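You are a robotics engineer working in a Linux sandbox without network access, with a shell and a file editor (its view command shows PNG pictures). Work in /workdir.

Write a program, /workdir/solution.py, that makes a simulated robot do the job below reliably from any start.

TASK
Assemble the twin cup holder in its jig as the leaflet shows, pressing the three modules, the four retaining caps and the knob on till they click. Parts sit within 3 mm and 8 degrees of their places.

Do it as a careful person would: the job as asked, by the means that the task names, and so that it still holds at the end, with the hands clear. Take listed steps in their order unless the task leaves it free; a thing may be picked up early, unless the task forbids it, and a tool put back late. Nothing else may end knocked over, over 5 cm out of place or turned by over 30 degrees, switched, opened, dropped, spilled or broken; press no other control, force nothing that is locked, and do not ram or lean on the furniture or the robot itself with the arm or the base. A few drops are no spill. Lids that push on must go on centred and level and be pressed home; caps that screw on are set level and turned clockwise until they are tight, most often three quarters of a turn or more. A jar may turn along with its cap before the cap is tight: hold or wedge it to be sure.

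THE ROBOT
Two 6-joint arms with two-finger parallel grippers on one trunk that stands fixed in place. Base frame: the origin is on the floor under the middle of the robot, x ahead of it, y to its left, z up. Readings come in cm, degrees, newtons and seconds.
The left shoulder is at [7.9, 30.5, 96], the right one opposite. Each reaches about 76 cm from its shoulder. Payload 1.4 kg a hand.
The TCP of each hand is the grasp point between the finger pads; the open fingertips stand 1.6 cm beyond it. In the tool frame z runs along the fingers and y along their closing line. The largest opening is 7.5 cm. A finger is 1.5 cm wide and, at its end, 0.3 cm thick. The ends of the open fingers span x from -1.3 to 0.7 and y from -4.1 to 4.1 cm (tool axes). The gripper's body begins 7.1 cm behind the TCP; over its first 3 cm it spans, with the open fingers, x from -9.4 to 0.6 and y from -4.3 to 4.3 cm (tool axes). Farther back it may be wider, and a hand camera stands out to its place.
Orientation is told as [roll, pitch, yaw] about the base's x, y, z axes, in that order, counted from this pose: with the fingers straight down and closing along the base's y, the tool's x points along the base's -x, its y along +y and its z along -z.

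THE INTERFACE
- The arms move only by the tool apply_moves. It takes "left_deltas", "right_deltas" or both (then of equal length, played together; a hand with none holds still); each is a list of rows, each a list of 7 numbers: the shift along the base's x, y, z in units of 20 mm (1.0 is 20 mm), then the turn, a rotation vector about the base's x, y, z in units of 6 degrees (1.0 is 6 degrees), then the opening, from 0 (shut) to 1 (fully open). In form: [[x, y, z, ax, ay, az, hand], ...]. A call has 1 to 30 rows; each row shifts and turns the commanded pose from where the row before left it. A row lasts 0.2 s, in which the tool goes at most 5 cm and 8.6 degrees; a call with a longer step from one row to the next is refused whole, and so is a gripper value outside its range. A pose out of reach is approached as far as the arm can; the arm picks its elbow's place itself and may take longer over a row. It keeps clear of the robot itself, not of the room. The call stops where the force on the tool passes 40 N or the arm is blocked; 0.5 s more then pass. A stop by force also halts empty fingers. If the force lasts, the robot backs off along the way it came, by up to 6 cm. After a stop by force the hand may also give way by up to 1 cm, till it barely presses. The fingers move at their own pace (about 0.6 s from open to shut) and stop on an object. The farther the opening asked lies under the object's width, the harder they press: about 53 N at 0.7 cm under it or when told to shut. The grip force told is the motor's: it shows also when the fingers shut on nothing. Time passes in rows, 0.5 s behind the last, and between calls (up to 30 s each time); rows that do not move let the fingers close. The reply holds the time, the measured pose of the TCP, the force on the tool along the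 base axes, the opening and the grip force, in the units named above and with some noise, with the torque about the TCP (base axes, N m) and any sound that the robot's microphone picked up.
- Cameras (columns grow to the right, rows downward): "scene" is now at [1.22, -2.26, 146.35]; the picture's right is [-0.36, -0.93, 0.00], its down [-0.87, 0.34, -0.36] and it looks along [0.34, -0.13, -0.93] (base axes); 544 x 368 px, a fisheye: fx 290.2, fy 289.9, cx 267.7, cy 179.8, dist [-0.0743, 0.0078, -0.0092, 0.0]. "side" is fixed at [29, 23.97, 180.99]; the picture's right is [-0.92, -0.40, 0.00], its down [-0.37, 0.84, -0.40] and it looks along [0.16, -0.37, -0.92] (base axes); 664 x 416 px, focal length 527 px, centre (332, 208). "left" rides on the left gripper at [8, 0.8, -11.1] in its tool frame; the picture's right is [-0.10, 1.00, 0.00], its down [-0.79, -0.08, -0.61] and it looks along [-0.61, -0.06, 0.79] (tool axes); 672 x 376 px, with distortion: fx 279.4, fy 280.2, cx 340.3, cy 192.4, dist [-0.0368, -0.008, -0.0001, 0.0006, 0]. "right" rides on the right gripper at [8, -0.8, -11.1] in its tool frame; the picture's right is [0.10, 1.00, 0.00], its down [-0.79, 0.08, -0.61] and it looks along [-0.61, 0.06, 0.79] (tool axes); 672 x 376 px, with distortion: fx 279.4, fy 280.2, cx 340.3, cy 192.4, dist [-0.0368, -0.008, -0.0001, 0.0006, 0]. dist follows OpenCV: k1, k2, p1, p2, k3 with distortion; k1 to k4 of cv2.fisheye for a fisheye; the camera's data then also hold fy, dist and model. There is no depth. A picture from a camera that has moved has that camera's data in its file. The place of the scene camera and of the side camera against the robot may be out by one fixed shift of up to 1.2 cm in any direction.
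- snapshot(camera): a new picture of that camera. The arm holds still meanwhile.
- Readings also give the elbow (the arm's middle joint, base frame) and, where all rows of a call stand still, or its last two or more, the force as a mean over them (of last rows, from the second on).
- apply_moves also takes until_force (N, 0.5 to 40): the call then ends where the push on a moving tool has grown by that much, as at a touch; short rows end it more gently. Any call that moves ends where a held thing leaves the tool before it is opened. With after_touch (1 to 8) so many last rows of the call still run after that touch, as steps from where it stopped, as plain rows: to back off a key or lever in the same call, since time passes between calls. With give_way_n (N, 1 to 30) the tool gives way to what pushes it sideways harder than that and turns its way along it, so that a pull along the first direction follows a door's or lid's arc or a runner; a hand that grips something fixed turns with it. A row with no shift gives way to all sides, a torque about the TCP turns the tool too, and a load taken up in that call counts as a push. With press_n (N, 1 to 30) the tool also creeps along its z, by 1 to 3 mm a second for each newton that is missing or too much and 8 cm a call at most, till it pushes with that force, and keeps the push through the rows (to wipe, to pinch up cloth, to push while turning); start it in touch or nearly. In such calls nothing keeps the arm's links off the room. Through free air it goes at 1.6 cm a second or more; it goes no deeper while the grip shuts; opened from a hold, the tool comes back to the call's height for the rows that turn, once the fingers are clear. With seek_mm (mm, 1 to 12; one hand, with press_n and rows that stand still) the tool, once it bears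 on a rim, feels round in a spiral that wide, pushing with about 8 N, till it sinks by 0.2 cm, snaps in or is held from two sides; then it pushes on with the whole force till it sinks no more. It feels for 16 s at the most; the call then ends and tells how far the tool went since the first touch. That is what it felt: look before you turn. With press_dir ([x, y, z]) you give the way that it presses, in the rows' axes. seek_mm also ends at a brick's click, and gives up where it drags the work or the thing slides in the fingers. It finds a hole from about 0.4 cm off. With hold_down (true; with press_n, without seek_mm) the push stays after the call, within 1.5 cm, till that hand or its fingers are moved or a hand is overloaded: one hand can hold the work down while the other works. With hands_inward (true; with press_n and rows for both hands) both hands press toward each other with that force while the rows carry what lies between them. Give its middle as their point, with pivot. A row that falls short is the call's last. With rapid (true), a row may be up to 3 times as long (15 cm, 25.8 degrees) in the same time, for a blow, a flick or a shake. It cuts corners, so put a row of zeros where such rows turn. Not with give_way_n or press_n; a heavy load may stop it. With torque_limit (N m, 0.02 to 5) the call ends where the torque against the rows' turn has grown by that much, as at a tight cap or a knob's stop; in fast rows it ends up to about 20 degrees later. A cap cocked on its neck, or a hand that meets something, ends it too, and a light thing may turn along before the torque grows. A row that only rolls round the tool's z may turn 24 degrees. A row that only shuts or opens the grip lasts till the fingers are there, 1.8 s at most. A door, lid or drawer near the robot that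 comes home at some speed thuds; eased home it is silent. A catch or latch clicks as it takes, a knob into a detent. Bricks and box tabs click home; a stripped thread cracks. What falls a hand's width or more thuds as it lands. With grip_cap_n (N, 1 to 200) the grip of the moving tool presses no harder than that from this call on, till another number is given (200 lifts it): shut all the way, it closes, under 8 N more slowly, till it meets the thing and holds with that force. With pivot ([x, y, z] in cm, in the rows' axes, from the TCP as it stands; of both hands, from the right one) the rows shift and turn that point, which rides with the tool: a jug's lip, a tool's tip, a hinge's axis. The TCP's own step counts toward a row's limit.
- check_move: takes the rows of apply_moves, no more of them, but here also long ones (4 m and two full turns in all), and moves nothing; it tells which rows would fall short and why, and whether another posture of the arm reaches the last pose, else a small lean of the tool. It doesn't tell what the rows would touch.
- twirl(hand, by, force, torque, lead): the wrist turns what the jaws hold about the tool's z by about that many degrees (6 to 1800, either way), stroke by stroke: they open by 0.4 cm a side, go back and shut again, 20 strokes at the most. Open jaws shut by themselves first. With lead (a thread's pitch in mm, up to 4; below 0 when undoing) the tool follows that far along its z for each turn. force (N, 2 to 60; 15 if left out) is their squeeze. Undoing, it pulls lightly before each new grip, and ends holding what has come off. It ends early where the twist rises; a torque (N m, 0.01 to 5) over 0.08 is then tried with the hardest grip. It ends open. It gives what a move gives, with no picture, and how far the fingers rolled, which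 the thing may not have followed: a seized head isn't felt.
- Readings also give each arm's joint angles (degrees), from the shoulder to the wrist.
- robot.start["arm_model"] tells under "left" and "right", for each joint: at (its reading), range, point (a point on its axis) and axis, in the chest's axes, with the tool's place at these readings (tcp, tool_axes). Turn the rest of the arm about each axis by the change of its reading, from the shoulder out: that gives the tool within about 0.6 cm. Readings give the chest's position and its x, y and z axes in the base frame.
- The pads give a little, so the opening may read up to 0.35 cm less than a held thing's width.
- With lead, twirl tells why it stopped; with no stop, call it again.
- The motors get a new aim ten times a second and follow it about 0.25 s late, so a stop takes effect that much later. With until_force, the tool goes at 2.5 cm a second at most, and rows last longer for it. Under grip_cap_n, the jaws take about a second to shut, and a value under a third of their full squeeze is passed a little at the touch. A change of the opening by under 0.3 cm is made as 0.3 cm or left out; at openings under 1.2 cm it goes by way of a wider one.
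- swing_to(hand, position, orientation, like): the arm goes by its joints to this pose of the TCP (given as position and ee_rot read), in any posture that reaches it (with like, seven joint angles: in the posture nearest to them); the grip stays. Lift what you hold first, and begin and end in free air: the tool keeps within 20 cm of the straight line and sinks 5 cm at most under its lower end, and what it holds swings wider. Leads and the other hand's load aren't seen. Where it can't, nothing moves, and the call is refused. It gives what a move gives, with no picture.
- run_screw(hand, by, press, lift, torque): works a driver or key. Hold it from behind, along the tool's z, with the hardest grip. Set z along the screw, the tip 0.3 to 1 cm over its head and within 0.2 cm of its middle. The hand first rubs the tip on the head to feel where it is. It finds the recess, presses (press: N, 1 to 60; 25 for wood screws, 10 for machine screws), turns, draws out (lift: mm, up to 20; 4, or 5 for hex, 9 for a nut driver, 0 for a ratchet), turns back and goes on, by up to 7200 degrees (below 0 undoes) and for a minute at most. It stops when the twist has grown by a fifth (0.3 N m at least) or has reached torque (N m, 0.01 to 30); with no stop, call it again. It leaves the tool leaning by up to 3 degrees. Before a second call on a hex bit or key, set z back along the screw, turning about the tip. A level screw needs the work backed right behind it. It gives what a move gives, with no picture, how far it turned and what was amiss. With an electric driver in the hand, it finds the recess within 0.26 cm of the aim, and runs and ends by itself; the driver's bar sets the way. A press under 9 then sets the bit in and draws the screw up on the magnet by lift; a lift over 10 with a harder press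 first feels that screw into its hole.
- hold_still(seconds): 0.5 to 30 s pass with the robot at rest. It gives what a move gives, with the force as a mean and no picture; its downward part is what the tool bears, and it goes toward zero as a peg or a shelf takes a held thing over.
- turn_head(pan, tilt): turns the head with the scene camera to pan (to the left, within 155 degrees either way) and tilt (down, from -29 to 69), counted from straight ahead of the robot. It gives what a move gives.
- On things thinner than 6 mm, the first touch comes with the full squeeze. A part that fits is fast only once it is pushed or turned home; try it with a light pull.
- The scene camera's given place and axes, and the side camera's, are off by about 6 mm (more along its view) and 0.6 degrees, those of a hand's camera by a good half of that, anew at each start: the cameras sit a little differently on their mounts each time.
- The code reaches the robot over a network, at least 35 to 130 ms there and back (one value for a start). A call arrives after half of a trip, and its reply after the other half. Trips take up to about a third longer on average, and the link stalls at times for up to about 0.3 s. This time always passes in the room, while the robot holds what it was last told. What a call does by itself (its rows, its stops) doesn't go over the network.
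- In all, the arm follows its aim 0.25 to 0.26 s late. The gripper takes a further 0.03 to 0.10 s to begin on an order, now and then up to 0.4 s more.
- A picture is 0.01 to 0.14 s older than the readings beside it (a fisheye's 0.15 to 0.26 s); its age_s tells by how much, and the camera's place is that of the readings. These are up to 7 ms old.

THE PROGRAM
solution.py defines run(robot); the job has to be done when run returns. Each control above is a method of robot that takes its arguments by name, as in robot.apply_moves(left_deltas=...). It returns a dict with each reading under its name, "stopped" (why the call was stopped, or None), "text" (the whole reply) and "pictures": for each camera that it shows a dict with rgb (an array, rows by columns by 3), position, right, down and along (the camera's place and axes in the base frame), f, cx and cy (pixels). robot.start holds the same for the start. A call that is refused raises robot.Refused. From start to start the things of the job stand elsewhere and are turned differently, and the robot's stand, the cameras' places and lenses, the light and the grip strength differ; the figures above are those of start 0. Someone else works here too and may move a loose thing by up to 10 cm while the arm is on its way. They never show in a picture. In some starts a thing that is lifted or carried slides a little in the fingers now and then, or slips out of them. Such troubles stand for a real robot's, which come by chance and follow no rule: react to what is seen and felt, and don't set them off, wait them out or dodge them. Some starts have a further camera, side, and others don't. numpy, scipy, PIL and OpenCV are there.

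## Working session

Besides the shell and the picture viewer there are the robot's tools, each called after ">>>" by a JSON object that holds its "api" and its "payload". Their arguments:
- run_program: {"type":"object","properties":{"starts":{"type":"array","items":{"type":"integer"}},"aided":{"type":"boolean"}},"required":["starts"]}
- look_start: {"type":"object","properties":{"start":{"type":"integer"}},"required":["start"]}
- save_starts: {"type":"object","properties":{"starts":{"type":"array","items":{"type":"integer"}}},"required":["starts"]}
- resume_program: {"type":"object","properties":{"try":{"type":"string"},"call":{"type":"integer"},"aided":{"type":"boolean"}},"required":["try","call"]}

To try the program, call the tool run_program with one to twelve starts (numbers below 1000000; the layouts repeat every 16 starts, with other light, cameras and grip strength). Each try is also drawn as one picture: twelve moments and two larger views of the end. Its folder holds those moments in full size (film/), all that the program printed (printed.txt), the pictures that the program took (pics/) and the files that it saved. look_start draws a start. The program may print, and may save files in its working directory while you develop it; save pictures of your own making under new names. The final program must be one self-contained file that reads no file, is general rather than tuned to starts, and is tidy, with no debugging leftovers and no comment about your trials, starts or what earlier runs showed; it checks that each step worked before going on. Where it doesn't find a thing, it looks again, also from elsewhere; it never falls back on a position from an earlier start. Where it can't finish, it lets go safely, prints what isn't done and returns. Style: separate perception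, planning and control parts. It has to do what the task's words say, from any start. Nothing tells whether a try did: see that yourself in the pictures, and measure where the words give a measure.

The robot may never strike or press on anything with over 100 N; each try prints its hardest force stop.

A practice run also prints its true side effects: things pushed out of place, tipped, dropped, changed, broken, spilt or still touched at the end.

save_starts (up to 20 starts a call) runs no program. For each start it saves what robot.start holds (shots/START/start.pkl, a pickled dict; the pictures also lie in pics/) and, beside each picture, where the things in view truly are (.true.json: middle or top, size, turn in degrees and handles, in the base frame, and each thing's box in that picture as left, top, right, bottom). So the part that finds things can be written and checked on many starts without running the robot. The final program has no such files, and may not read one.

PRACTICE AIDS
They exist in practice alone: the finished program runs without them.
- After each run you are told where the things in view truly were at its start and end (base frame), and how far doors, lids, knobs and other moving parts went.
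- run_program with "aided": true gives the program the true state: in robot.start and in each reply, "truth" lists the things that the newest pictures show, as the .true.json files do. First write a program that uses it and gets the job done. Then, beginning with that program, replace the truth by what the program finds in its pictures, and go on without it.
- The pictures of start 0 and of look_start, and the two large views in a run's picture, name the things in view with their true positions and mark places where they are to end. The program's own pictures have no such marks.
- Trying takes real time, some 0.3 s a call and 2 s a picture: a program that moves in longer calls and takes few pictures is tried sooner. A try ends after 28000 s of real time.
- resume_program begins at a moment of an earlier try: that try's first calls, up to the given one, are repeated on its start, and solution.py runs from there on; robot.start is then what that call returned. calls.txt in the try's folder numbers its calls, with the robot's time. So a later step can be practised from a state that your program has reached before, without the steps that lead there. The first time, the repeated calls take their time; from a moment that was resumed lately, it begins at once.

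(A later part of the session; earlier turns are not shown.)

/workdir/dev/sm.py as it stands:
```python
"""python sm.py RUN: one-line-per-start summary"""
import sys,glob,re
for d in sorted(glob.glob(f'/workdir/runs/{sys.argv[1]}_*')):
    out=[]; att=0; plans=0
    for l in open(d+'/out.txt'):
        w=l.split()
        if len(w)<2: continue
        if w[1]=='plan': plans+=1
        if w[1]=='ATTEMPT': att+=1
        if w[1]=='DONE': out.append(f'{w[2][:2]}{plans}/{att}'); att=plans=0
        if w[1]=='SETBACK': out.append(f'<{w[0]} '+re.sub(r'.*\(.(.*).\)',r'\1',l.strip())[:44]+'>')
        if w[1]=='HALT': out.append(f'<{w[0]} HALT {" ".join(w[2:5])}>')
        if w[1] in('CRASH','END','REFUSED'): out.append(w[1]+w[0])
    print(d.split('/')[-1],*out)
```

```bash
cd /workdir/dev; python sm.py 027; grep -nE "plan|SETBACK|HALT|DONE|FAR|grip |TEXT" ../runs/027_start97/out.txt | tail -32 | cut -c1-220
```

```text
027_start101 ma3/1 <179 HALT stopped in row> <180 and on something outside); the commanded pos> <190 a mat is not where it should be> ma5/1 <268 the grip missed a grip finger> gr2/1 gr1/1 gr1/1 gr1/1 gr3/1 gr2/1 di3/3 <941 HALT stopped in row> la3/1 ch2/1 ri2/1 ri2/2 be2/1 ca1/1 ca1/1 ca1/2 ca1/1 kn1/2 END1544
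027_start198 ma1/1 <162 a mat is not where it should be> ma3/1 gr2/1 gr2/1 gr2/1 gr2/1 gr7/1 gr2/1 di3/1 la2/1 ch3/1 ri2/1 ri2/1 <1228 the grip missed a bezel> be3/1 ca1/1 ca1/1 ca1/2 ca1/1 kn1/2 END1570
027_start214 ma1/1 ma2/1 <208 a grip finger is not where it should be> gr3/1 gr2/1 gr2/1 gr2/1 gr7/4 gr2/1 di3/1 la4/1 ch3/2 ri2/1 ri2/1 be2/1 ca1/1 ca1/2 ca1/1 ca1/2 kn1/1 END1728
027_start88 ma2/1 ma1/1 gr1/1 gr1/1 gr2/1 <411 a grip finger is not where it should be> gr3/1 gr2/1 gr2/1 di2/2 la4/1 ch3/1 ri2/1 ri2/1 be2/1 ca1/1 ca1/1 ca1/1 ca1/1 kn1/4 END1545
027_start89 ma1/1 ma2/1 <208 the grip missed a grip finger> gr2/1 gr1/1 gr1/1 gr2/1 gr2/1 gr2/2 di2/6 la2/1 <995 HALT out of reach> ch3/1 ri1/1 ri2/1 be1/3 ca1/1 ca1/1 ca2/1 ca1/1 kn1/3 END1551
027_start92 ma1/4 ma2/1 gr1/1 gr1/1 gr2/1 gr2/1 gr2/1 gr2/1 di3/2 la4/1 <962 HALT stopped in row> <966 eft hand): the held thing left the tool; the> <1008 the grip missed a charger> <1117 the grip missed a charger> <1419 a charger won't go into its place> <1536 HALT stopped in row> ch16/9 ri1/1 ri2/1 <1847 a bezel won't go into its place> <1875 the grip missed a bezel> <1905 the grip missed a bezel> <2080 a bezel won't go into its place> <2153 HALT stopped in row> be6/14 ca1/1 ca1/2 ca1/1 ca1/3 <2595 a knob won't go into its place> kn2/8 END2673
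027_start95 ma2/1 ma2/1 gr1/1 gr1/1 gr1/1 gr1/1 gr2/1 gr2/2 di3/2 la4/1 ch2/2 ri1/1 ri2/1 be2/1 ca1/1 ca1/1 <1322 a cap is not where it should be> <1338 HALT out of reach> <1348 a cap is not where it should be> ca5/3 <1867 a cap is not where it should be> ca6/1 kn1/1 END2301
027_start97 ma1/2 ma2/1 gr1/1 gr1/1 gr5/1 gr1/1 <555 a grip finger is not where it should be> gr3/2 <636 HALT stopped in row> <640 eft hand): the held thing left the tool; the> CRASH772
027_start98 ma1/1 ma2/1 gr1/2 gr2/1 <337 the grip missed a grip finger> <343 a grip finger is not where it should be> gr3/1 gr2/1 gr2/1 <562 HALT stopped in row> <566 eft hand): the held thing left the tool; the> gr3/1 <678 the grip missed a dimmer> <700 the grip missed a dimmer> <738 the grip missed a dimmer> <740 HALT out of reach> <740 out of reach> di7/1 la3/1 ch3/3 ri2/1 ri1/1 <1271 a bezel is not where it should be> be5/1 ca1/1 ca1/1 <1634 a cap won't go into its place> ca2/7 ca2/1 <1897 a knob won't go into its place> kn2/8 END1979
027_start99 ma1/1 <159 a mat is not where it should be> ma3/1 gr2/1 gr1/1 gr2/1 gr2/1 gr2/2 gr2/1 di4/2 la4/1 ch3/1 ri1/2 ri2/1 be4/1 ca1/1 ca1/1 ca1/1 ca1/1 kn2/2 END1575
274:458 ATTEMPT grip finger 0 tilt True
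277:462 DONE grip finger
279:462 plan grip finger left  lean 20 20 cost 6.29 place 1 .50 pad [-.10 .00 2.20]
280:470   locate grip finger #103  .84 .65 .30 [-.14 -.01 -.19 -.96 .25 -.46]
282:475  grip 1.69 1.80
309:512 ATTEMPT grip finger 0 tilt True
312:515 DONE grip finger
314:515 plan grip finger left  lean 35 35 cost 13.28 place None .00 pad [.00 .00 1.75]
315:521   locate grip finger #117  .92 1.00 .30 [.50 .18 -.22 .67 -.35 -1.26]
317:528  grip 1.73 1.80
320:545 plan grip finger right  lean 25 25 cost 5.60 place 4 1.00 pad [.00 .00 1.75]
322:553   locate grip finger #120 A -.17 1.00 .30 [-.02 -.04 -.00 .00 .00 -.07]
325:555   locate grip finger #122 A -.17 1.00 .30 [.18 -.35 -.01 .00 -.00 .81]
326:555 SETBACK Setback('a grip finger is not where it should be')
328:558   cand grip finger .70 .14 [-16.81 -7.06 -4.74] False
329:558 plan grip finger right  lean 25 25 cost 6.12 place 4 1.00 pad [.00 .00 1.75]
331:561   locate grip finger #125 A .71 1.00 .14 [-.07 .02 -.16 .41 -.12 3.06]
333:566  grip 1.71 1.80
353:594 ATTEMPT grip finger 0 tilt False
365:609 ATTEMPT grip finger 1 tilt True
368:613 DONE grip finger
370:613 plan grip finger left  lean 50 50 cost 18.21 place None .00 pad [.00 .00 1.75]
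371:620   locate grip finger #143  .70 1.00 .30 [-.10 .01 -.30 .16 -.47 -.29]
373:626  grip 1.71 1.80
376:636   HALT stopped in row 24 (left hand): the held thing left the tool; the commanded pose is now the measured one [-.64 2.26 1.58 -2.92 1.44 1.53]
377:640 SETBACK Halted('stopped in row 24 (left hand): the held thing left the tool; the commanded pose is now the measured one')
396:704   cand grip finger .56 1.00 [10.22 -.10 .18] True
397:704   cand grip finger .40 1.00 [6.19 -4.19 .34] True
413:772   cand grip finger .36 1.00 [10.27 -.08 .37] True
414:772   cand grip finger .28 1.00 [6.42 -4.17 .76] True
417:    else: job.fit_one(KINDS[name]); log('DONE',name)
424:<run_path>.Impasse: a grip finger is nowhere to be seen
```

```bash
cd /workdir/dev; sed -n 370,380p ../runs/027_start97/out.txt | cut -c1-220; cat calls.py; python calls.py 027_start97 620 645 | cut -c1-250
```

```text
613 plan grip finger left  lean 50 50 cost 18.21 place None .00 pad [.00 .00 1.75]
620   locate grip finger #143  .70 1.00 .30 [-.10 .01 -.30 .16 -.47 -.29]
624  at [-.09 -.03 -.23 -.04 .49 -.13]
626  grip 1.71 1.80
630   slipped .70 .68
630   held #144 .70 96 [-.05 -.05 -.04 .05 .04 -.03]
636   HALT stopped in row 24 (left hand): the held thing left the tool; the commanded pose is now the measured one [-.64 2.26 1.58 -2.92 1.44 1.53]
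640 SETBACK Halted('stopped in row 24 (left hand): the held thing left the tool; the commanded pose is now the measured one')
643   anchor #145 .92 218 [-.15 .08 .31 .28 .31 .79]
646   anchor #146 .89 283 [.00 -.21 .24 -.51 -.08 .03]
652   anchor #147 .96 306 [-.09 .09 .06 -.06 .06 .22]
"""python calls.py RUN t0 t1 [every]: readings of the calls in a time span"""
from dv import *
L=rec.load('/workdir/runs/'+sys.argv[1]); t0,t1=map(float,sys.argv[2:4]); ev=int(sys.argv[4]) if len(sys.argv)>4 else 1; k=0
for n,kw,r,t in L:
    if 't' in r and t0<=r['t']<=t1:
        k+=1
        if (k-1)%ev: continue
        h='left' if 'left_deltas' in kw or kw.get('hand',kw.get('camera'))=='left' else 'right'
        rows=np.array(kw.get(h+'_deltas',[[0]*7]))
        print(f"{r['t']:.0f}",n[:5],h[0],len(rows),np.round(rows[:,:6].sum(0)*np.repeat([2,6],3),1),r[h+'_position'],r[h+'_joint angles'],r[h+'_wrist_force'],r[h+'_width'],(r['stopped'] or '')[:70])
620 apply l 15 [ 45.1  -9.4 -16.7  11.9 -50.8  22.8] [69.36, 23.89, 82.8] [10.4, 62.7, 0.0, 54.7, 18.4, 116.0, 28.7] [-4.9, 2.1, 0.9] 3.0 
622 apply l 7 [-1.1 -0.  -5.5  0.9  2.  -0.8] [69.31, 23.58, 78.8] [10.7, 66.1, 0.0, 57.7, 11.6, 116.3, 28.7] [1.3, 0.5, 1.8] 3.0 
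624 apply l 7 [ 0.8  0.6 -0.8 -0.3 -1.6  0.7] [69.4, 23.92, 76.88] [10.5, 68.5, 0.0, 57.4, 9.5, 116.5, 28.7] [-8.2, 2.1, 2.5] 3.0 
626 apply l 1 [0. 0. 0. 0. 0. 0.] [69.47, 23.92, 76.86] [10.5, 68.7, 0.0, 57.2, 9.5, 116.5, 28.7] [-8.3, 1.0, 2.0] 1.71 
627 apply l 6 [ 0.3 -0.3  6.8 -0.8 -1.6 -0.6] [69.23, 23.86, 80.05] [10.5, 64.8, 0.0, 57.0, 14.0, 116.5, 28.6] [-0.7, 0.2, -2.8] 1.71 
629 apply l 4 [ 0.   0.4  0.5 -0.5 -0.2  0.8] [69.11, 24.09, 80.13] [10.3, 64.6, 0.0, 57.0, 14.6, 116.5, 28.7] [0.0, 1.2, -4.1] 1.71 
630 apply l 4 [-0.1  0.4  0.   1.6  0.4 -0.2] [69.34, 24.11, 80.56] [10.3, 64.6, 0.0, 56.3, 15.0, 116.5, 28.4] [-1.5, 0.7, -2.5] 1.71 
636 apply l 25 [-33.1 -24.4  -6.   -1.7   0.2 -17.1] [37.28, -0.06, 79.28] [55.3, 35.7, 0.0, 109.9, 12.7, 133.6, 62.5] [1.0, 0.4, 2.0] 0.0 stopped in row 24 (left hand): the held thing left the tool; the comma
636 swing l 1 [0 0 0 0 0 0] [37.41, -0.04, 79.35] [55.2, 35.6, 0.0, 109.9, 12.5, 133.6, 62.5] [0.7, 0.0, -0.6] 0.0 
638 apply l 1 [0. 0. 0. 0. 0. 0.] [37.41, -0.05, 79.35] [55.2, 35.7, 0.0, 109.9, 12.5, 133.6, 62.5] [-0.6, 0.6, -1.0] 2.51 
640 apply l 7 [ 0.3 -0.3  5.8 -1.2 -0.9  0.2] [37.32, 0.3, 83.62] [55.1, 29.6, 0.0, 107.9, 21.0, 133.6, 62.4] [0.0, 0.2, -2.1] 2.51 
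643 apply l 14 [ -5.2   5.7   3.1   8.7  55.4 -50.9] [32.37, 5.26, 88.69] [41.7, 31.0, 0.0, 86.2, 61.8, 86.9, 0.6] [-4.9, 2.8, -0.8] 7.47 
```

```bash
cd /workdir/dev; cat src/64_paths.py src/62_grasps.py src/60_clearance.py
```

```text
# ======================================================================================
# Planning: paths
# ======================================================================================

def straight(start, end, spacing=1.0):
    """Poses along a straight way, without its start."""
    step = gap(end, start)
    count = int(max(norm(step[:3]), norm(step[3:]) / 3) / spacing) + 1
    return np.array([nudge(start, step * k / count) for k in range(1, count + 1)])


def transit(space, hand, start, end, opening, load=np.zeros((0, 3))):
    """Joint waypoints between two tool poses: up, across at the least safe height, and down.

    The load is a cloud of points in the tool frame.
    """
    calibration = space.calibrations[hand]
    cloud = np.vstack([finger_points(np.eye(4), opening), load])

    def upward(tool, height):
        tools = np.array([tool, *straight(tool, lifted(tool, max(height - tool[2, 3], 0)), 2.0)])
        return within_limits(calibration.readings(tools))

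    azimuths = [calibration.readings(tool)[0] for tool in (start, end)]
    stops = [[]] + [[np.r_[azimuth, 10, 100, 70, 0, 0]] for azimuth in (np.mean(azimuths), *azimuths)]
    ways = []
    for height, via in itertools.product(min(start[2, 3], end[2, 3]) + np.arange(0, 22, 2.0), stops):
        up, down = upward(start, height), upward(end, height)[::-1]
        corners = [up[-1], *via, down[0]]
        across = np.concatenate([np.linspace(a, b, int(np.abs(b - a).max() / 1.5) + 3)
                                 for a, b in zip(corners, corners[1:])])
        tools = calibration.rough_tools(across)
        points = np.concatenate([carry(tools, cloud), space.body_points(hand, tools, across)], -2)
        wanted = min(2.2 + 0.1 * np.ptp(cloud, axis=0).max() * bool(len(load)), 0.5 + norm(np.ptp(tools[:, :3, 3], axis=0)) / 4)
        shortfall = np.maximum(wanted - space.relief.clearance(points, Relief.WIDE), 0).sum()
        ways.append((shortfall, [*up[1:], *via, *down]))
        if not shortfall:
            break
    return min(ways, key=lambda way: way[0])[1]


# ======================================================================================
# Planning: grasps and regrasps
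# ======================================================================================

ANGLE_STEP = 5.0
OPENING_MARGIN, RELEASE_MARGIN = 1.2, 0.7
MOVE_COST = 5.0
HOVER = 4.5      # how far over a grasp the hand stops to look


class Grasps:
    """Tool poses in a part's frame: each of its grips, from either side, at every angle about the closing line."""

    def __init__(self, kind):
        angles = np.arange(0, 360, ANGLE_STEP)
        poses = []
        for grip, side in itertools.product(kind.grips, (1, -1)):
            ahead = unit(np.cross(side * grip.axis, X_AXIS if grip.axis[2] > 0.9 else -Z_AXIS))
            frame = np.array([ahead, side * grip.axis, np.cross(ahead, side * grip.axis)]).T
            poses.append(pose(frame @ rot(1, angles), grip.point) @ shift(*-PAD))
        self.poses = np.concatenate(poses)
        self.widths, self.costs = (np.repeat(values, 2 * len(angles)) for values in
                                   zip(*((grip.width, grip.cost) for grip in kind.grips)))
        if kind.flat:
            self.poses[:, 2, 3] += 0.06 - finger_points(self.poses, self.widths)[..., 2].min(1)
        free = kind.shape.distance(finger_points(self.poses, self.widths + 0.4)).min(1)
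        self.costs = self.costs + NEVER * (free < -0.03)

    @staticmethod
    def turned(values, steps):
        """For each grasp, the value of the grasp that lies so many angle steps on."""
        count = round(360 / ANGLE_STEP)
        by_angle = values.reshape(*values.shape[:-1], values.shape[-1] // count, count)
        return np.roll(by_angle, -steps, -1).reshape(values.shape)


GRASPS = {kind: Grasps(kind) for kind in KINDS.values()}


@dataclass
class Move:
    """One pick and place: the tool's pose in the part's frame, and the pose that the part is brought to."""
    hand: str
    grasp: np.ndarray
    width: float
    goal: np.ndarray
    cost: float
    place: int = None       # the index of the place in the housing; None for a stop on the table
    release: float = 0.0    # how far above its place it has to be let go
    drag: np.ndarray = None     # the fingers' way, if they don't grip the part but draw it over the table
    weight: float = 2.5         # how hard they bear on it meanwhile, in N


def pinched(held, grasp):
    """A part's pose in the tool frame once the closing jaws have centred it and turned it into line."""
    pinch, axis = carry(inverse(held), PAD), grasp[:3, 1]
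    pinch = pinch - axis * ((pinch - carry(grasp, PAD)) @ axis)
    swing = np.cross(held[:3, :3] @ axis, Y_AXIS)
    axes = turn(unit(swing) * np.arcsin(norm(swing)) / DEG) @ held[:3, :3]
    return pose(axes, PAD - axes @ pinch)


def lean_of(tools):
    return np.arccos(np.clip(-tools[..., 2, 2], -1, 1)) / DEG


class Router:
    """Finds the cheapest way for a part into the housing, with stops on the table to take it anew."""

    def __init__(self, kind, space, world):
        self.kind, self.space, self.world, self.grasps = kind, space, world, GRASPS[kind]

    def _rate(self, poses, margin, extra):
        """Costs by part pose, hand and grasp, and for each the best of the part's like turns.

        The fingers count if it is given by what margin they open.
        """
        turns, grasps, costs = self.kind.symmetries, self.grasps.poses, self.grasps.costs
        total = np.full((len(poses), len(HANDS), len(grasps), len(turns)), NEVER, np.float32)
        ups = np.einsum("sj,kji->ski", poses[:, 2, :3], turns[:, :3, :3])
        level = np.abs(ups @ grasps[:, :3, 1].T) < 0.4
        s, k, g = np.nonzero(level & (ups @ grasps[:, :3, 2].T < -0.4) & (costs < NEVER))
        parts = (poses[:, None] @ turns)[s, k]
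        tools = parts @ grasps[g]
        for h, hand in enumerate(HANDS):
            cost = self.space.cost(hand, tools, margin and self.grasps.widths[g] + margin) + costs[g]
            cost[cost < NEVER] += extra(hand, tools[cost < NEVER], parts[cost < NEVER])
            total[s, h, g, k] = cost
        return total.min(-1), total.argmin(-1)

    def _on_table(self, poses, alone=False):
        def extra(_hand, tools, _parts):
            lowest = carry(tools, FINGER_CLOUD[:10] * (1, 0, 1))[..., 2].min(-1)
            blind = self.space.blind(lifted(tools, HOVER), carry(tools, PAD))
            return (lean_of(tools) / 60) ** 2 + 5 * blind + NEVER * (alone & (lowest < TABLE_Z - 0.06))
        return self._rate(poses, None if alone else OPENING_MARGIN, extra)

    def _fitting(self, start):
        """The best cost of fitting the part by hand and grasp, and a function that gives that move."""
        grasps, heights = self.grasps, np.arange(0, self.kind.spare + 0.01, 0.5)
        options = list(itertools.product(self.world.free_places(self.kind), heights))
        poses = np.array([self.world.housing @ lifted(self.kind.places[place], height) for place, height in options])

        def extra(hand, tools, parts):
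            tilted = [self.space.posture_cost(hand, parts @ self.kind.tilted(signs) @ inverse(parts) @ tools)[0]
                      for signs in self.kind.corners]
            upright = ((lean_of(tools) - 12) / 8.5) ** 2 + (np.maximum(tools[:, 2, 0] * 10, 0) / 4) ** 2
            bend = self.space.posture_cost(hand, tools)[1][:, 2] - ELBOW_STRAIGHT
            return upright + np.min(tilted or [0], axis=0) + (np.maximum(45 - bend, 0) / 6) ** 2

        cost, turns = self._rate(poses, RELEASE_MARGIN, extra)
        cost += (0.6 * np.array(options)[:, 1] + 0.1 * norm(poses[:, :2, 3] - start[:2, 3], axis=1))[:, None, None]
        best = cost.argmin(0)

        def move(h, g, grasp, total):
            place, height = options[best[h, g]]
            goal = self.world.housing @ self.kind.places[place] @ self.kind.symmetries[turns[best[h, g], h, g]]
            return Move(HANDS[h], grasp, grasps.widths[g], goal @ grasps.poses[g] @ inverse(grasp), total, place, height)
        return cost.min(0), move

    def _stops(self, rests):
        """Poses at which the part can be set down, on a few free spots that suit the one hand, the other or both."""
        kind, relief = self.kind, self.space.relief
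        grid = np.stack(np.meshgrid(np.arange(28, 66, 1.0), np.arange(-55, 40, 1.0), [0.0]), -1).reshape(-1, 3)
        width = np.ptp(kind.shape.vertices[:, 1]) / 2 if kind.shape.radius > 3 else kind.shape.radius
        spare = np.minimum(relief.open_ground(grid), self.world.room(grid) - 0.5) - width
        grid, spare, spots = grid[spare > 1.1], spare[spare > 1.1], []
        left, right = (np.abs(norm(grid[:, :2] - BASE[hand][:2], axis=1) - 40) for hand in HANDS)
        merit = 1.5 * np.minimum(spare, 3.5) - np.abs(grid[:, 1] - self.world.housing[1, 3]) / 15
        for strain in (np.maximum(left, right), left, right) * 3 if len(grid) else ():
            apart = np.min([norm(grid - spot, axis=1) for spot in spots], axis=0) if spots else 0
            spots.append(grid[np.argmax(merit - strain / 2 + np.minimum(apart, 8))])
        poses = [kind.lying(rest, kind.yaws(rest, 15.0), spot) for rest in rests for spot in spots]
        poses = np.concatenate(poses) if poses else np.zeros((0, 4, 4))
        points = carry(poses, kind.shape.skin[::7])
        inside = self.world.room(points.reshape(-1, 3)).reshape(points.shape[:2]) > 1.2
        return poses[(inside & (relief.height(points, Relief.WIDE) < TABLE_Z + 0.1)).all(1)]

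    def _via_stops(self, start, fitting):
        """Stops on the table, and by stop, hand and grasp the cost of going on by way of it."""
        grasps, kind = self.grasps, self.kind
        rest = int(np.argmin([start[2, :3] @ down for down in kind.downs]))
        sideways = [k for k, down in enumerate(kind.downs) if not down[2]][:1] * bool(kind.downs[rest][2] > 0)
        stops = self._stops({0, rest, *sideways})
        taking, turns = self._on_table(stops, alone=True)
        most = 0 if kind.flat else 3 if kind.stud else 2        # angle steps by which it may lean as it is set down
        tilts = range(-most, most + 1)
        setting = np.array([Grasps.turned(taking, tilt) + 0.4 * tilt ** 2 for tilt in tilts])
        tilt, setting = np.array(tilts)[setting.argmin(0)], setting.min(0)
        onward = fitting
        for _ in range(4):
            via = MOVE_COST + setting + (taking + onward).min((1, 2), keepdims=True, initial=NEVER)
            onward = np.minimum(fitting, via.min(0, initial=NEVER))

        def move(h, g, grasp, total):
            s = via[:, h, g].argmin()
            like = Grasps.turned(np.arange(len(grasps.poses)), tilt[s, h, g])[g]
            tool = stops[s] @ kind.symmetries[turns[s, h, like]] @ grasps.poses[like]
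            goal = tool @ inverse(grasp)
            goal = lifted(goal, TABLE_Z - carry(goal, kind.shape.vertices)[:, 2].min())
            return Move(HANDS[h], grasp, grasps.widths[g], goal, total)
        return via.min(0, initial=NEVER), move

    def ease(self, poses):
        """For each pose, the cost of the best grasp of the part there."""
        return self._on_table(poses)[0].min((1, 2))

    def first_move(self, start):
        """The first move of the best way from a pose to one of the free places."""
        grasps = self.grasps
        taking, turns = (values[0] for values in self._on_table(start[None]))
        ways = [self._fitting(start)]
        if (taking + ways[0][0]).min() > taking.min() + ways[0][0].min() + MOVE_COST:
            ways.append(self._via_stops(start, ways[0][0]))
        onward, move = min(ways, key=lambda way: (taking + way[0]).min())
        h, g = np.unravel_index((taking + onward).argmin(), taking.shape)
        return move(h, g, self.kind.symmetries[turns[h, g]] @ grasps.poses[g], (taking + onward)[h, g])


# ======================================================================================
# Planning: clearance
# ======================================================================================

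PARK = {hand: pose(attitude(0), (26, 33 * side, 99)) for hand, side in SIDE.items()}
NEVER = 1e3     # the cost of what can't be done


class Relief:
    """The heights of the things on and around the table, on a grid, widened by three margins."""

    LOW, CELL, SIZE = np.array([10.0, -75.0]), 0.125, np.array([680, 1080])
    TIGHT, NEAR, WIDE = range(3)

    def __init__(self, world, without=None):
        heights = np.full(self.SIZE, TABLE_Z - 0.1, np.float32)      # the soft arm may graze the table
        for *box, height in FURNITURE:
            corners = carry(world.housing, np.c_[rectangle(*box), np.zeros(4)])[:, :2]
            cv2.fillConvexPoly(heights, np.int32((corners - self.LOW) / self.CELL)[:, ::-1].copy(), TABLE_Z + height)
        for shape, where in world.bodies(without):
            points = carry(where, shape.skin)
            np.maximum.at(heights, self._cells(points), points[:, 2].astype(np.float32))
        self.layers = [cv2.dilate(heights, np.ones((size, size), np.uint8)) for size in (3, 7, 17)]

    def _cells(self, points):
        cells = np.clip((points[..., :2] - self.LOW) / self.CELL, 0, self.SIZE - 1).astype(np.int32)
        return cells[..., 0], cells[..., 1]

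    def height(self, points, layer):
        return self.layers[layer][self._cells(points)]

    def open_ground(self, points):
        """How far points lie from all that stands on the table; the holes in parts don't count as open."""
        _, labels, stats, _ = cv2.connectedComponentsWithStats(np.uint8(self.layers[self.TIGHT] < TABLE_Z + 0.1))
        free = (labels > 0) & (stats[labels, cv2.CC_STAT_AREA] * self.CELL ** 2 > 60)
        return cv2.distanceTransform(np.uint8(free), cv2.DIST_L2, 3)[self._cells(points)] * self.CELL

    def clearance(self, points, layer):
        """The least height of each cloud of points over the relief."""
        return (points[..., 2] - self.height(points, layer)).min(-1)


class Space:
    """Rates the poses of the hands by the arms' reach and by what stands in their way."""

    def __init__(self, world, calibrations, without=None):
        self.relief, self.calibrations, self.world = Relief(world, without), calibrations, world

    def blind(self, tools, points):
        """Whether something stands between each tool's camera and its point."""
        eyes = carry(tools, camera_mount("left")[:3, 3] * (1, 0, 1))
        lines = points[..., None, :] + np.linspace(0.06, 1, 16)[:, None] * (eyes - points)[..., None, :]
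        return self.relief.clearance(lines, Relief.NEAR) < 0

    def repeats(self, hand, tools):
        """How often something went wrong from about each pose."""
        failed = np.array([tool for other, tool in self.world.failures if other == hand]).reshape(-1, 1, 4, 4)
        near = norm(tools[:, :3, 3] - failed[..., :3, 3], axis=-1) < 3.5
        return (near & (np.einsum("nij,fij->fn", tools[:, :3, :3], failed[:, 0, :3, :3]) > 2.8)).sum(0)

    def posture_cost(self, hand, tools):
        q = self.calibrations[hand].rough_readings(tools)
        room = np.minimum(q - JOINT_LOW, JOINT_HIGH - q) / (1, 1, 4.7, 1, 1, 1)
        cost = (np.maximum(12 - room, 0) ** 2).sum(-1) / 20
        return np.where(room.min(-1) > 4, cost, NEVER), q

    def body_points(self, hand, tools, q):
        """Points on the gripper's body, the camera and the wrist."""
        (_, _, _, centre), wrist, _ = links(hand, q + self.calibrations[hand].values[9:15])
        wrist = pose(wrist, centre + self.calibrations[hand].values[:3])
        return np.concatenate([carry(tools, BODY_CLOUD), carry(wrist, WRIST_CLOUD)], -2)

    def body_cost(self, hand, tools, q, margin=0.7):
        points = self.body_points(hand, tools, q)
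        free = self.relief.clearance(points, Relief.WIDE) - margin
        other = PARK[HANDS[1 - HANDS.index(hand)]][:2, 3]
        apart = norm(np.maximum((points[..., :2] - other) * (1, -SIDE[hand]) * (1, -1), 0), axis=-1).min(-1)
        risk = np.maximum(1 - free, 0) + 1.5 * self.world.into_leaflet(points).max(-1)
        return np.where((free > 0) & (apart > 18), risk, NEVER)

    def collides(self, hand, tool):
        points = self.body_points(hand, tool, self.calibrations[hand].readings(tool))
        return self.relief.clearance(points, Relief.NEAR) < 0.3

    def finger_cost(self, tools, openings):
        points = finger_points(tools, openings)
        tight, near = (self.relief.clearance(points, layer) for layer in (Relief.TIGHT, Relief.NEAR))
        return np.where(tight > -0.06, 1.5 * (near < -0.06), NEVER)

    def cost(self, hand, tools, openings=None, lift=3.0):
        """The cost of each tool pose in a stack, reached from above; the fingers count if openings are given."""
        cost, q = self.posture_cost(hand, tools)
        live = np.flatnonzero(cost < NEVER)
        cost[live] = np.maximum(cost[live], self.posture_cost(hand, lifted(tools[live], lift))[0])
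        cost[live] += 4 * self.repeats(hand, tools[live])
        for chunk in np.array_split(live, len(live) // 2000 + 1):
            cost[chunk] += self.body_cost(hand, tools[chunk], q[chunk])
            if openings is not None:
                chunk = chunk[cost[chunk] < NEVER]
                cost[chunk] += self.finger_cost(tools[chunk], np.broadcast_to(openings, len(tools))[chunk])
        return cost
```

```bash
cd /workdir/dev; cat src/30_parts.py; ls ../runs/027_start97/film
```

```text
# ======================================================================================
# Models: the cup holder
# ======================================================================================
# The housing's frame lies in the middle of its top face: x to the right, y to the back, z up.
# A part's frame lies in the middle of its underside, as it stands when fitted.

HOUSING_TOP = TABLE_Z + 6.0
WELL_X, WELL_RADIUS, WELL_DEPTH, POCKET_DEPTH = 5.7, 3.7, 5.0, 2.05
POSTS = [(x, y) for y in (4.4, -4.4) for x in (-10.0, 10.0)]
POCKET_ANGLES = {-1: (90, 180, 270), 1: (0, 90, 270)}
# The jig is fixed to the bench. Boxes (x from, x to, y from, y to, height) stand for what else is there:
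# the things of the next station, the leaflet on its stand, and the wall.
FURNITURE = [(-90, -36.8, 15, 70, 2), (-90, -42, 8.8, 70, 2), (-90, -42, 18, 70, 8), (-90, -55, -20, 70, 10),
             (-23.5, 24, 28.5, 70, 2), (-23.5, 24, 29.2, 70, 40), (36.5, 90, -70, 70, 80)]
LEAFLET_ZONE = (-30, 29, 24.7, 30)      # where it may stand: x from, x to, its foot's least y, and its lean
JIG_PLATE = (12.55, 6.85)
BENCH_FRONT, BENCH_BACK = -19.0, 34.0
CORNER_TILT = 7.0
UPRIGHT_PROFILE = pose(rot(0, 90))      # lets a prism's outline stand in the x-z plane


def well_outline(side):
    half = [(3.673, 0.447), (4.055, 0.447), (4.055, 0.933), (5.445, 0.933)]
    pocket = np.array([(x, -y) for x, y in half] + half[::-1])
    pieces = []
    for angle in (0, 90, 180, 270):
        flat = rot(2, angle)[:2, :2]
        pieces.append(pocket @ flat.T if angle in POCKET_ANGLES[side] else flat[:, :1].T * WELL_RADIUS)
        pieces.append(arc(WELL_RADIUS, angle + 12, angle + 78))
    return np.vstack(pieces) + (side * WELL_X, 0)


def housing_shape():
    outline = rounded(11.6, 5.9, 1.2)
    holes = [well_outline(-1), well_outline(1), rectangle(-0.735, 0.735, -1.035, 1.035),
             rectangle(-0.93, 0.93, 3.07, 4.93), rectangle(-1.24, 1.24, -5.04, -2.96)]
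    wells = [circle(WELL_RADIUS, (x, 0)) for x in (-WELL_X, WELL_X)]
    floor = TABLE_Z - HOUSING_TOP
    prisms = [Prism(outline, -POCKET_DEPTH, 0, "grey", holes, spacing=0.25),
              Prism(outline, -WELL_DEPTH, -POCKET_DEPTH, "grey", wells),
              Prism(outline, floor, -WELL_DEPTH, "grey"),
              Prism(rectangle(-JIG_PLATE[0], JIG_PLATE[0], -JIG_PLATE[1], JIG_PLATE[1]), floor, floor + 0.3, "grey")]
    for place in POSTS:
        prisms += [Prism(circle(0.68, place), 0, 0.8, "grey"), Prism(circle(0.3, place), 0.8, 2.5, "grey")]
    for x, angle in itertools.product((-WELL_X, WELL_X), (45, 135, 225, 315)):
        prisms.append(Prism(rectangle(4.42, 4.67, -0.35, 0.35), 0, 0.4, "grey", frame=pose(rot(2, angle), (x, 0, 0))))
    return Stencil(*prisms)


def mat_shape():
    half_moon = arc(2.46, -78, 78)
    return Shape(Prism(circle(3.55), 0, 0.9, "blue", [half_moon, -half_moon], bevel=0.2))


def finger_shape():
    body = [(-0.65, 0), (0.65, 0), (0.65, 2.05), (0.15, 2.05), (0.15, 2.86), (-0.65, 2.86)]
    return Shape(Prism(body, -0.9, 0.9, "orange", frame=UPRIGHT_PROFILE),
                 Prism(circle(0.92, (0.75, 1.03), 30), -0.39, 0.39, "dark", frame=UPRIGHT_PROFILE))


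def dimmer_shape():
    return Shape(Prism(rectangle(-0.9, 0.9, -0.9, 0.9), 0, 2.86, "green", bevel=0.1),
                 Prism(circle(0.29), 2.86, 4.55, "plain"))


def lamp_shape():
    return Shape(Prism(rectangle(-0.7, 0.7, -1.0, 1.0), 0, 2.86, "yellow", bevel=0.1),
                 Prism(rectangle(-0.71, 0.71, -0.27, 0.27), 2.1, 2.58, "plain"))


def charger_shape():
    return Shape(Prism(rectangle(-1.2, 1.2, -1.0, 1.0), 0, 3.99, "dark", bevel=0.1),
                 Prism(rectangle(-1.16, 1.16, -0.96, 0.96), 3.95, 4.0, "blue", [rectangle(-0.95, 0.95, -0.75, 0.75)]))


def ring_shape():
    return Shape(Prism(circle(4.35), 0, 0.8, "plain", [circle(3.75)], bevel=0.1))


def bezel_shape():
    holes = [circle(3.85, (x, 0)) for x in (-WELL_X, WELL_X)] + [circle(0.42, place) for place in POSTS]
    holes += [circle(0.5, (0, 4)), rectangle(-1.32, 1.32, -5.12, -2.88)]
    return Shape(Prism(rounded(11.6, 5.9, 1.2), 0, 0.8, "dark", holes, bevel=0.24, spacing=0.25))


def cap_shape():
    return Shape(Prism(circle(0.79), 0, 1.2, "plain", bevel=0.1, spacing=0.15))


def knob_shape():
    return Shape(Prism(circle(1.01), 0, 1.5, "plain", bevel=0.1, spacing=0.15))


@dataclass
class Grip:
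    """A way to pinch a part: the closing direction, the width, the point between the pads, and its drawback.

    Flat parts are pinched as low as the table allows, whatever the height of that point.
    """
    axis: np.ndarray
    width: float
    point: tuple
    cost: float = 0.0


@dataclass(eq=False)
class Kind:
    """A kind of part: its shape, its places in the housing, how it can lie and where it can be gripped."""
    name: str
    shape: Shape
    places: list
    folds: int          # its symmetry about z; 0 if it is round
    downs: list         # the directions in its frame that point down when it lies stably, upright first
    grips: list
    entry: float        # how far above its place it first meets the housing
    spare: float = 0.0  # how far above its place it may be let go
    clicks: bool = False
    corners: tuple = ()     # the corners (signs of x and y) that may go first into its pocket

    def __post_init__(self):
        self.colour, self.height = self.shape.prisms[0].colour, self.shape.vertices[:, 2].max()
        self.flat = self.height < 1
        self.module, self.stud = self.clicks and self.folds > 0, self.clicks and not self.folds
        self.two_faced = self.module or self.name == "bezel"     # it looks much the same the other way round
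        self.symmetries = pose(rot(2, np.arange(0, 360, 360 / (self.folds or 24))))
        self.rests = []
        for down in self.downs:
            axis = np.cross(down, -Z_AXIS)
            lying = turn(90 * axis if axis.any() else 180 * X_AXIS * (down[2] > 0))
            middle = lying @ self.shape.centre
            self.rests.append(pose(lying, (-middle[0], -middle[1], TABLE_Z - (self.shape.vertices @ lying[2]).min())))

    def lying(self, rest, yaw, place):
        """Its pose on the table in one of its rests, with its middle over a place."""
        return pose(rot(2, yaw), (place[0], place[1], 0)) @ self.rests[rest]

    def _toward(self, signs):
        return np.r_[signs, 0] / (1 if self.folds else np.sqrt(2))

    def corner(self, signs):
        """A lower corner of its body or, if it is round, the point of its lower rim that lies that way."""
        body = self.shape.prisms[0]
        return self._toward(signs) * (body.vertices().max(0) - body.bevel / 2)

    def tilted(self, signs, share=1.0):
        """The turn about a lower corner that leaves that corner lowest, in its own frame."""
        corner, swing = self.corner(signs), np.cross(Z_AXIS, self._toward(signs)) * CORNER_TILT
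        return shift(*corner) @ pose(turn(swing * share)) @ shift(*-corner)

    def yaws(self, rest, step):
        """The unlike turns that it can have in one of its rests."""
        if not self.downs[rest][2]:
            return np.arange(0, 360, step)
        return np.arange(0, 360 / self.folds, step) if self.folds else np.zeros(1)


def kinds_of_parts():
    """The kinds of parts by name, in the order of the leaflet."""
    x, y, z = np.eye(3)
    corners = tuple(itertools.product((-1, 1), repeat=2))
    pockets = [pose(rot(2, angle), (side * WELL_X, 0, -POCKET_DEPTH)) @ pose(rot(2, 180), (4.75, 0, 0))
               for side, angles in POCKET_ANGLES.items() for angle in angles]

    def rim(angles, radius, width, cost, centre=(0, 0, 0)):
        return [Grip(rot(2, angle) @ x, width, rot(2, angle) @ x * radius + centre, cost) for angle in angles]

    def askew(grip, angles):
        """The grip with its closing line tilted about x, which lets the hand lean across a web."""
        return [Grip(rot(0, angle) @ grip.axis, grip.width, grip.point, grip.cost + abs(angle) / 6) for angle in angles]

    def tall(axis, width, heights):
        return [Grip(axis, width, (0, 0, height), cost) for height, cost in zip(heights, (0.6, 0.3, 0, 0.3))]

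    def ends(length, x=0.0, cost=1.0):
        return [Grip(z, length, (x, 0, length / 2), cost)]

    webs = [Grip(x, 3.74, (0, 0, 0))]
    for u in (-1, 1):
        webs.append(Grip(x, 2.07, (10.565 * u, 0, 0), 3.5))
        for v in (-1, 1):
            webs += askew(Grip(y, 2.15, (WELL_X * u, 4.865 * v, 0), 3.0), (0, -6 * v, -12 * v))

    kinds = [
        Kind("mat", mat_shape(), [shift(s * WELL_X, 0, -WELL_DEPTH) for s in (-1, 1)], 2, [-z],
             [Grip(x, 1.04, (0, 0, 0)), *rim((-50, -25, 0, 25, 50), 3.0, 1.1, 0.5)], WELL_DEPTH, 1.5),
        Kind("grip finger", finger_shape(), pockets, 1, [-z, -x, y, -y, z],
             [Grip(y, 1.8, (-0.2, 0, 2.6), 0.6), Grip(y, 1.8, (-0.1, 0, 2.2), 0.2), Grip(y, 1.8, (0, 0, 1.75)),
              Grip(y, 1.8, (0, 0, 1.0), 0.3), Grip(x, 0.8, (-0.25, 0, 2.6), 0.8), Grip(x, 0.8, (-0.25, 0, 2.8), 1.3),
              *ends(2.86, -0.2)],
             POCKET_DEPTH, 1.0, False, corners[:2]),
        Kind("dimmer", dimmer_shape(), [shift(0, 4, -POCKET_DEPTH)], 4, [-z, x],
             tall(x, 1.8, (2.6, 2.25, 1.75, 0.9)) + ends(4.55, cost=6.0), POCKET_DEPTH, 1.0, True, corners),
        Kind("lamp", lamp_shape(), [shift(0, 0, -POCKET_DEPTH)], 2, [-z, x, y, z],
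             tall(x, 1.4, (2.6, 2.25, 1.75, 0.9)) + tall(y, 2.0, (2.6, 2.25, 1.75, 0.9)) + ends(2.86),
             POCKET_DEPTH, 1.0, True, corners),
        Kind("charger", charger_shape(), [shift(0, -4, -POCKET_DEPTH)], 2, [-z, y, x, z],
             tall(x, 2.4, (3.5, 2.9, 2.0, 0.9)) + tall(y, 2.0, (3.5, 2.9, 2.0, 0.9)) + ends(4.0),
             POCKET_DEPTH, 1.0, True, corners),
        # The four tabs round a ring's place lie on the axes of its frame, like the walls of a pocket.
        Kind("ring", ring_shape(), [pose(rot(2, 45), (s * WELL_X, 0, 0)) for s in (-1, 1)], 0, [-z],
             rim([0], 4.05, 0.6, 0.0), 0.4, corners=corners),
        Kind("bezel", bezel_shape(), [shift(z=0.8)], 1, [-z], webs, 1.7),
        Kind("cap", cap_shape(), [shift(*place, 1.6) for place in POSTS], 0, [-z, z, x],
             [Grip(x, 1.6, (0, 0, height), cost) for height, cost in ((0.75, 0), (0.95, 0.5), (0.4, 2))], 0.9, 0.0, True),
        Kind("knob", knob_shape(), [shift(0, 4, 1.7)], 0, [-z, z, x],
             [Grip(x, 2.1, (0, 0, height), cost) for height, cost in ((0.85, 0), (1.2, 0.5), (0.5, 2))], 0.8, 0.0, True)]
    return {kind.name: kind for kind in kinds}


HOUSING = housing_shape()
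KINDS = kinds_of_parts()
LARGEST_FIRST = sorted(KINDS.values(), key=lambda kind: -kind.shape.radius)


00_0s.png
01_25s.png
02_61s.png
03_114s.png
04_144s.png
05_183s.png
06_258s.png
07_321s.png
08_402s.png
09_501s.png
10_691s.png
11_772s.png
```

View /workdir/runs/027_start97/film.png

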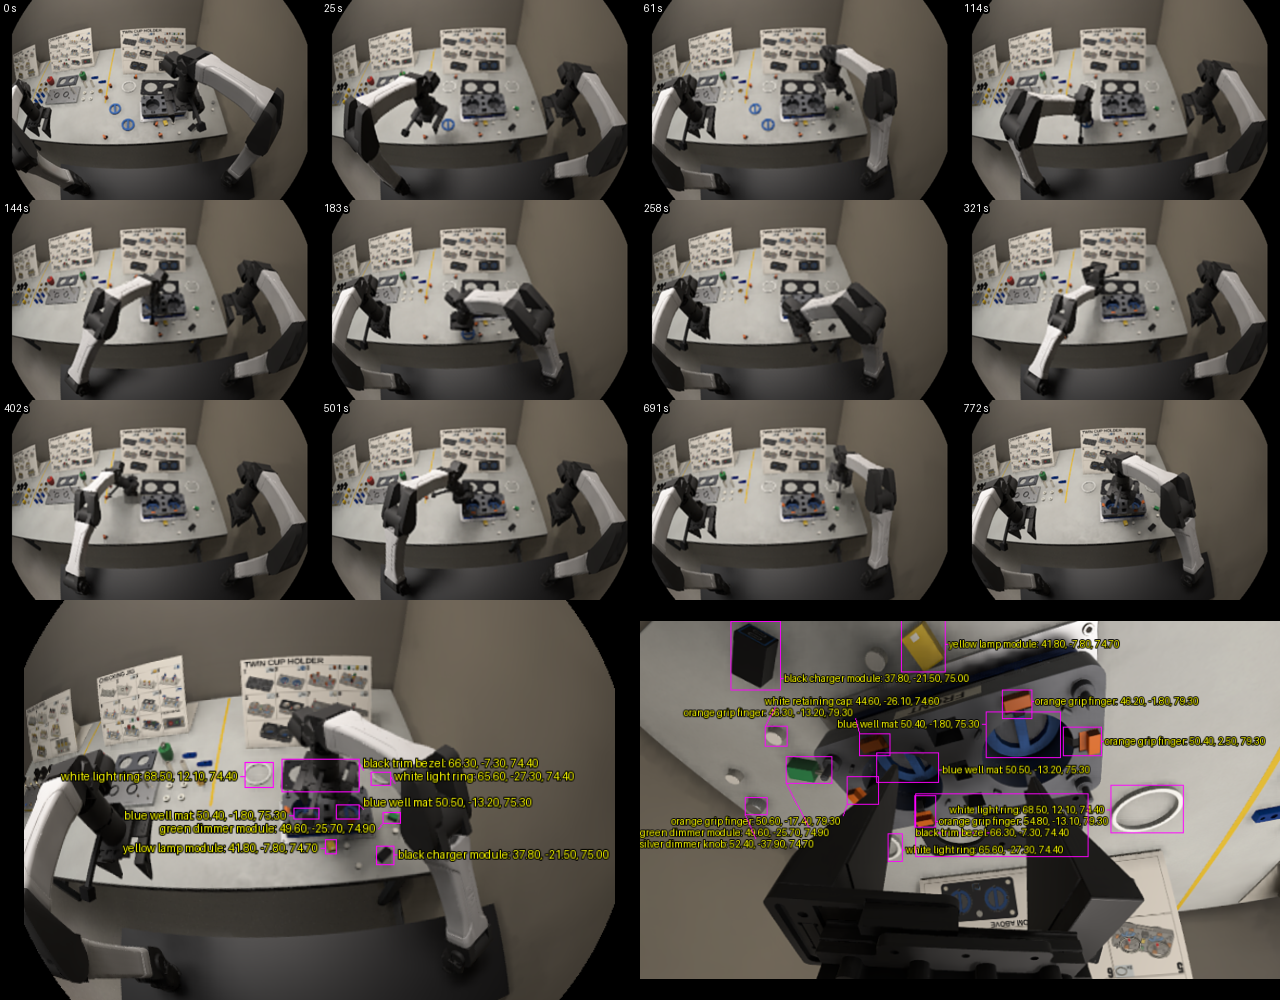

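```bash
cd /workdir/runs; for d in 01[5-9]_* 02[0-7]_*; do [ -f $d/out.txt ] && grep -H -A14 "HALT.*left the tool" $d/out.txt | grep -E "HALT|cand" | head -3 | cut -c1-150 | sed 's/; the commanded.*//; s/\/out.txt//'; done
```

```text
019_start10:558   HALT stopped in row 2 (right hand): the held thing left the tool
019_start10-563   cand dimmer .73 .56 [-9.03 -17.15 -5.00] False
019_start6:1498   HALT stopped in row 11 (right hand): the held thing left the tool
020_start27:441   HALT stopped in row 1 (left hand): the held thing left the tool
020_start27-449   cand grip finger .87 .37 [-19.06 -10.77 -4.76] False
020_start27:1072   HALT stopped in row 6 (left hand): the held thing left the tool
022_start40:1155   HALT stopped in row 7 (right hand): the held thing left the tool
022_start40-1193   cand bezel .75 1.00 [-.00 -.12 1.25] False
022_start40-1193   cand bezel .24 1.00 [11.50 -.12 1.21] True
022_start43:1161   HALT stopped in row 7 (right hand): the held thing left the tool
022_start43-1170   cand bezel .80 1.60 [13.99 14.58 -5.25] False
025_start76:599   HALT stopped in row 26 (right hand): the held thing left the tool
025_start76-606   cand dimmer .86 .72 [-7.27 -15.72 -5.08] False
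027_start92:962   HALT stopped in row 22 (left hand): the held thing left the tool
027_start92-970   cand charger .63 .69 [-13.46 -7.76 -4.61] False
027_start97:636   HALT stopped in row 24 (left hand): the held thing left the tool
027_start98:562   HALT stopped in row 1 (left hand): the held thing left the tool
027_start98-569   cand grip finger .84 .38 [-9.63 -13.21 -5.16] False
```

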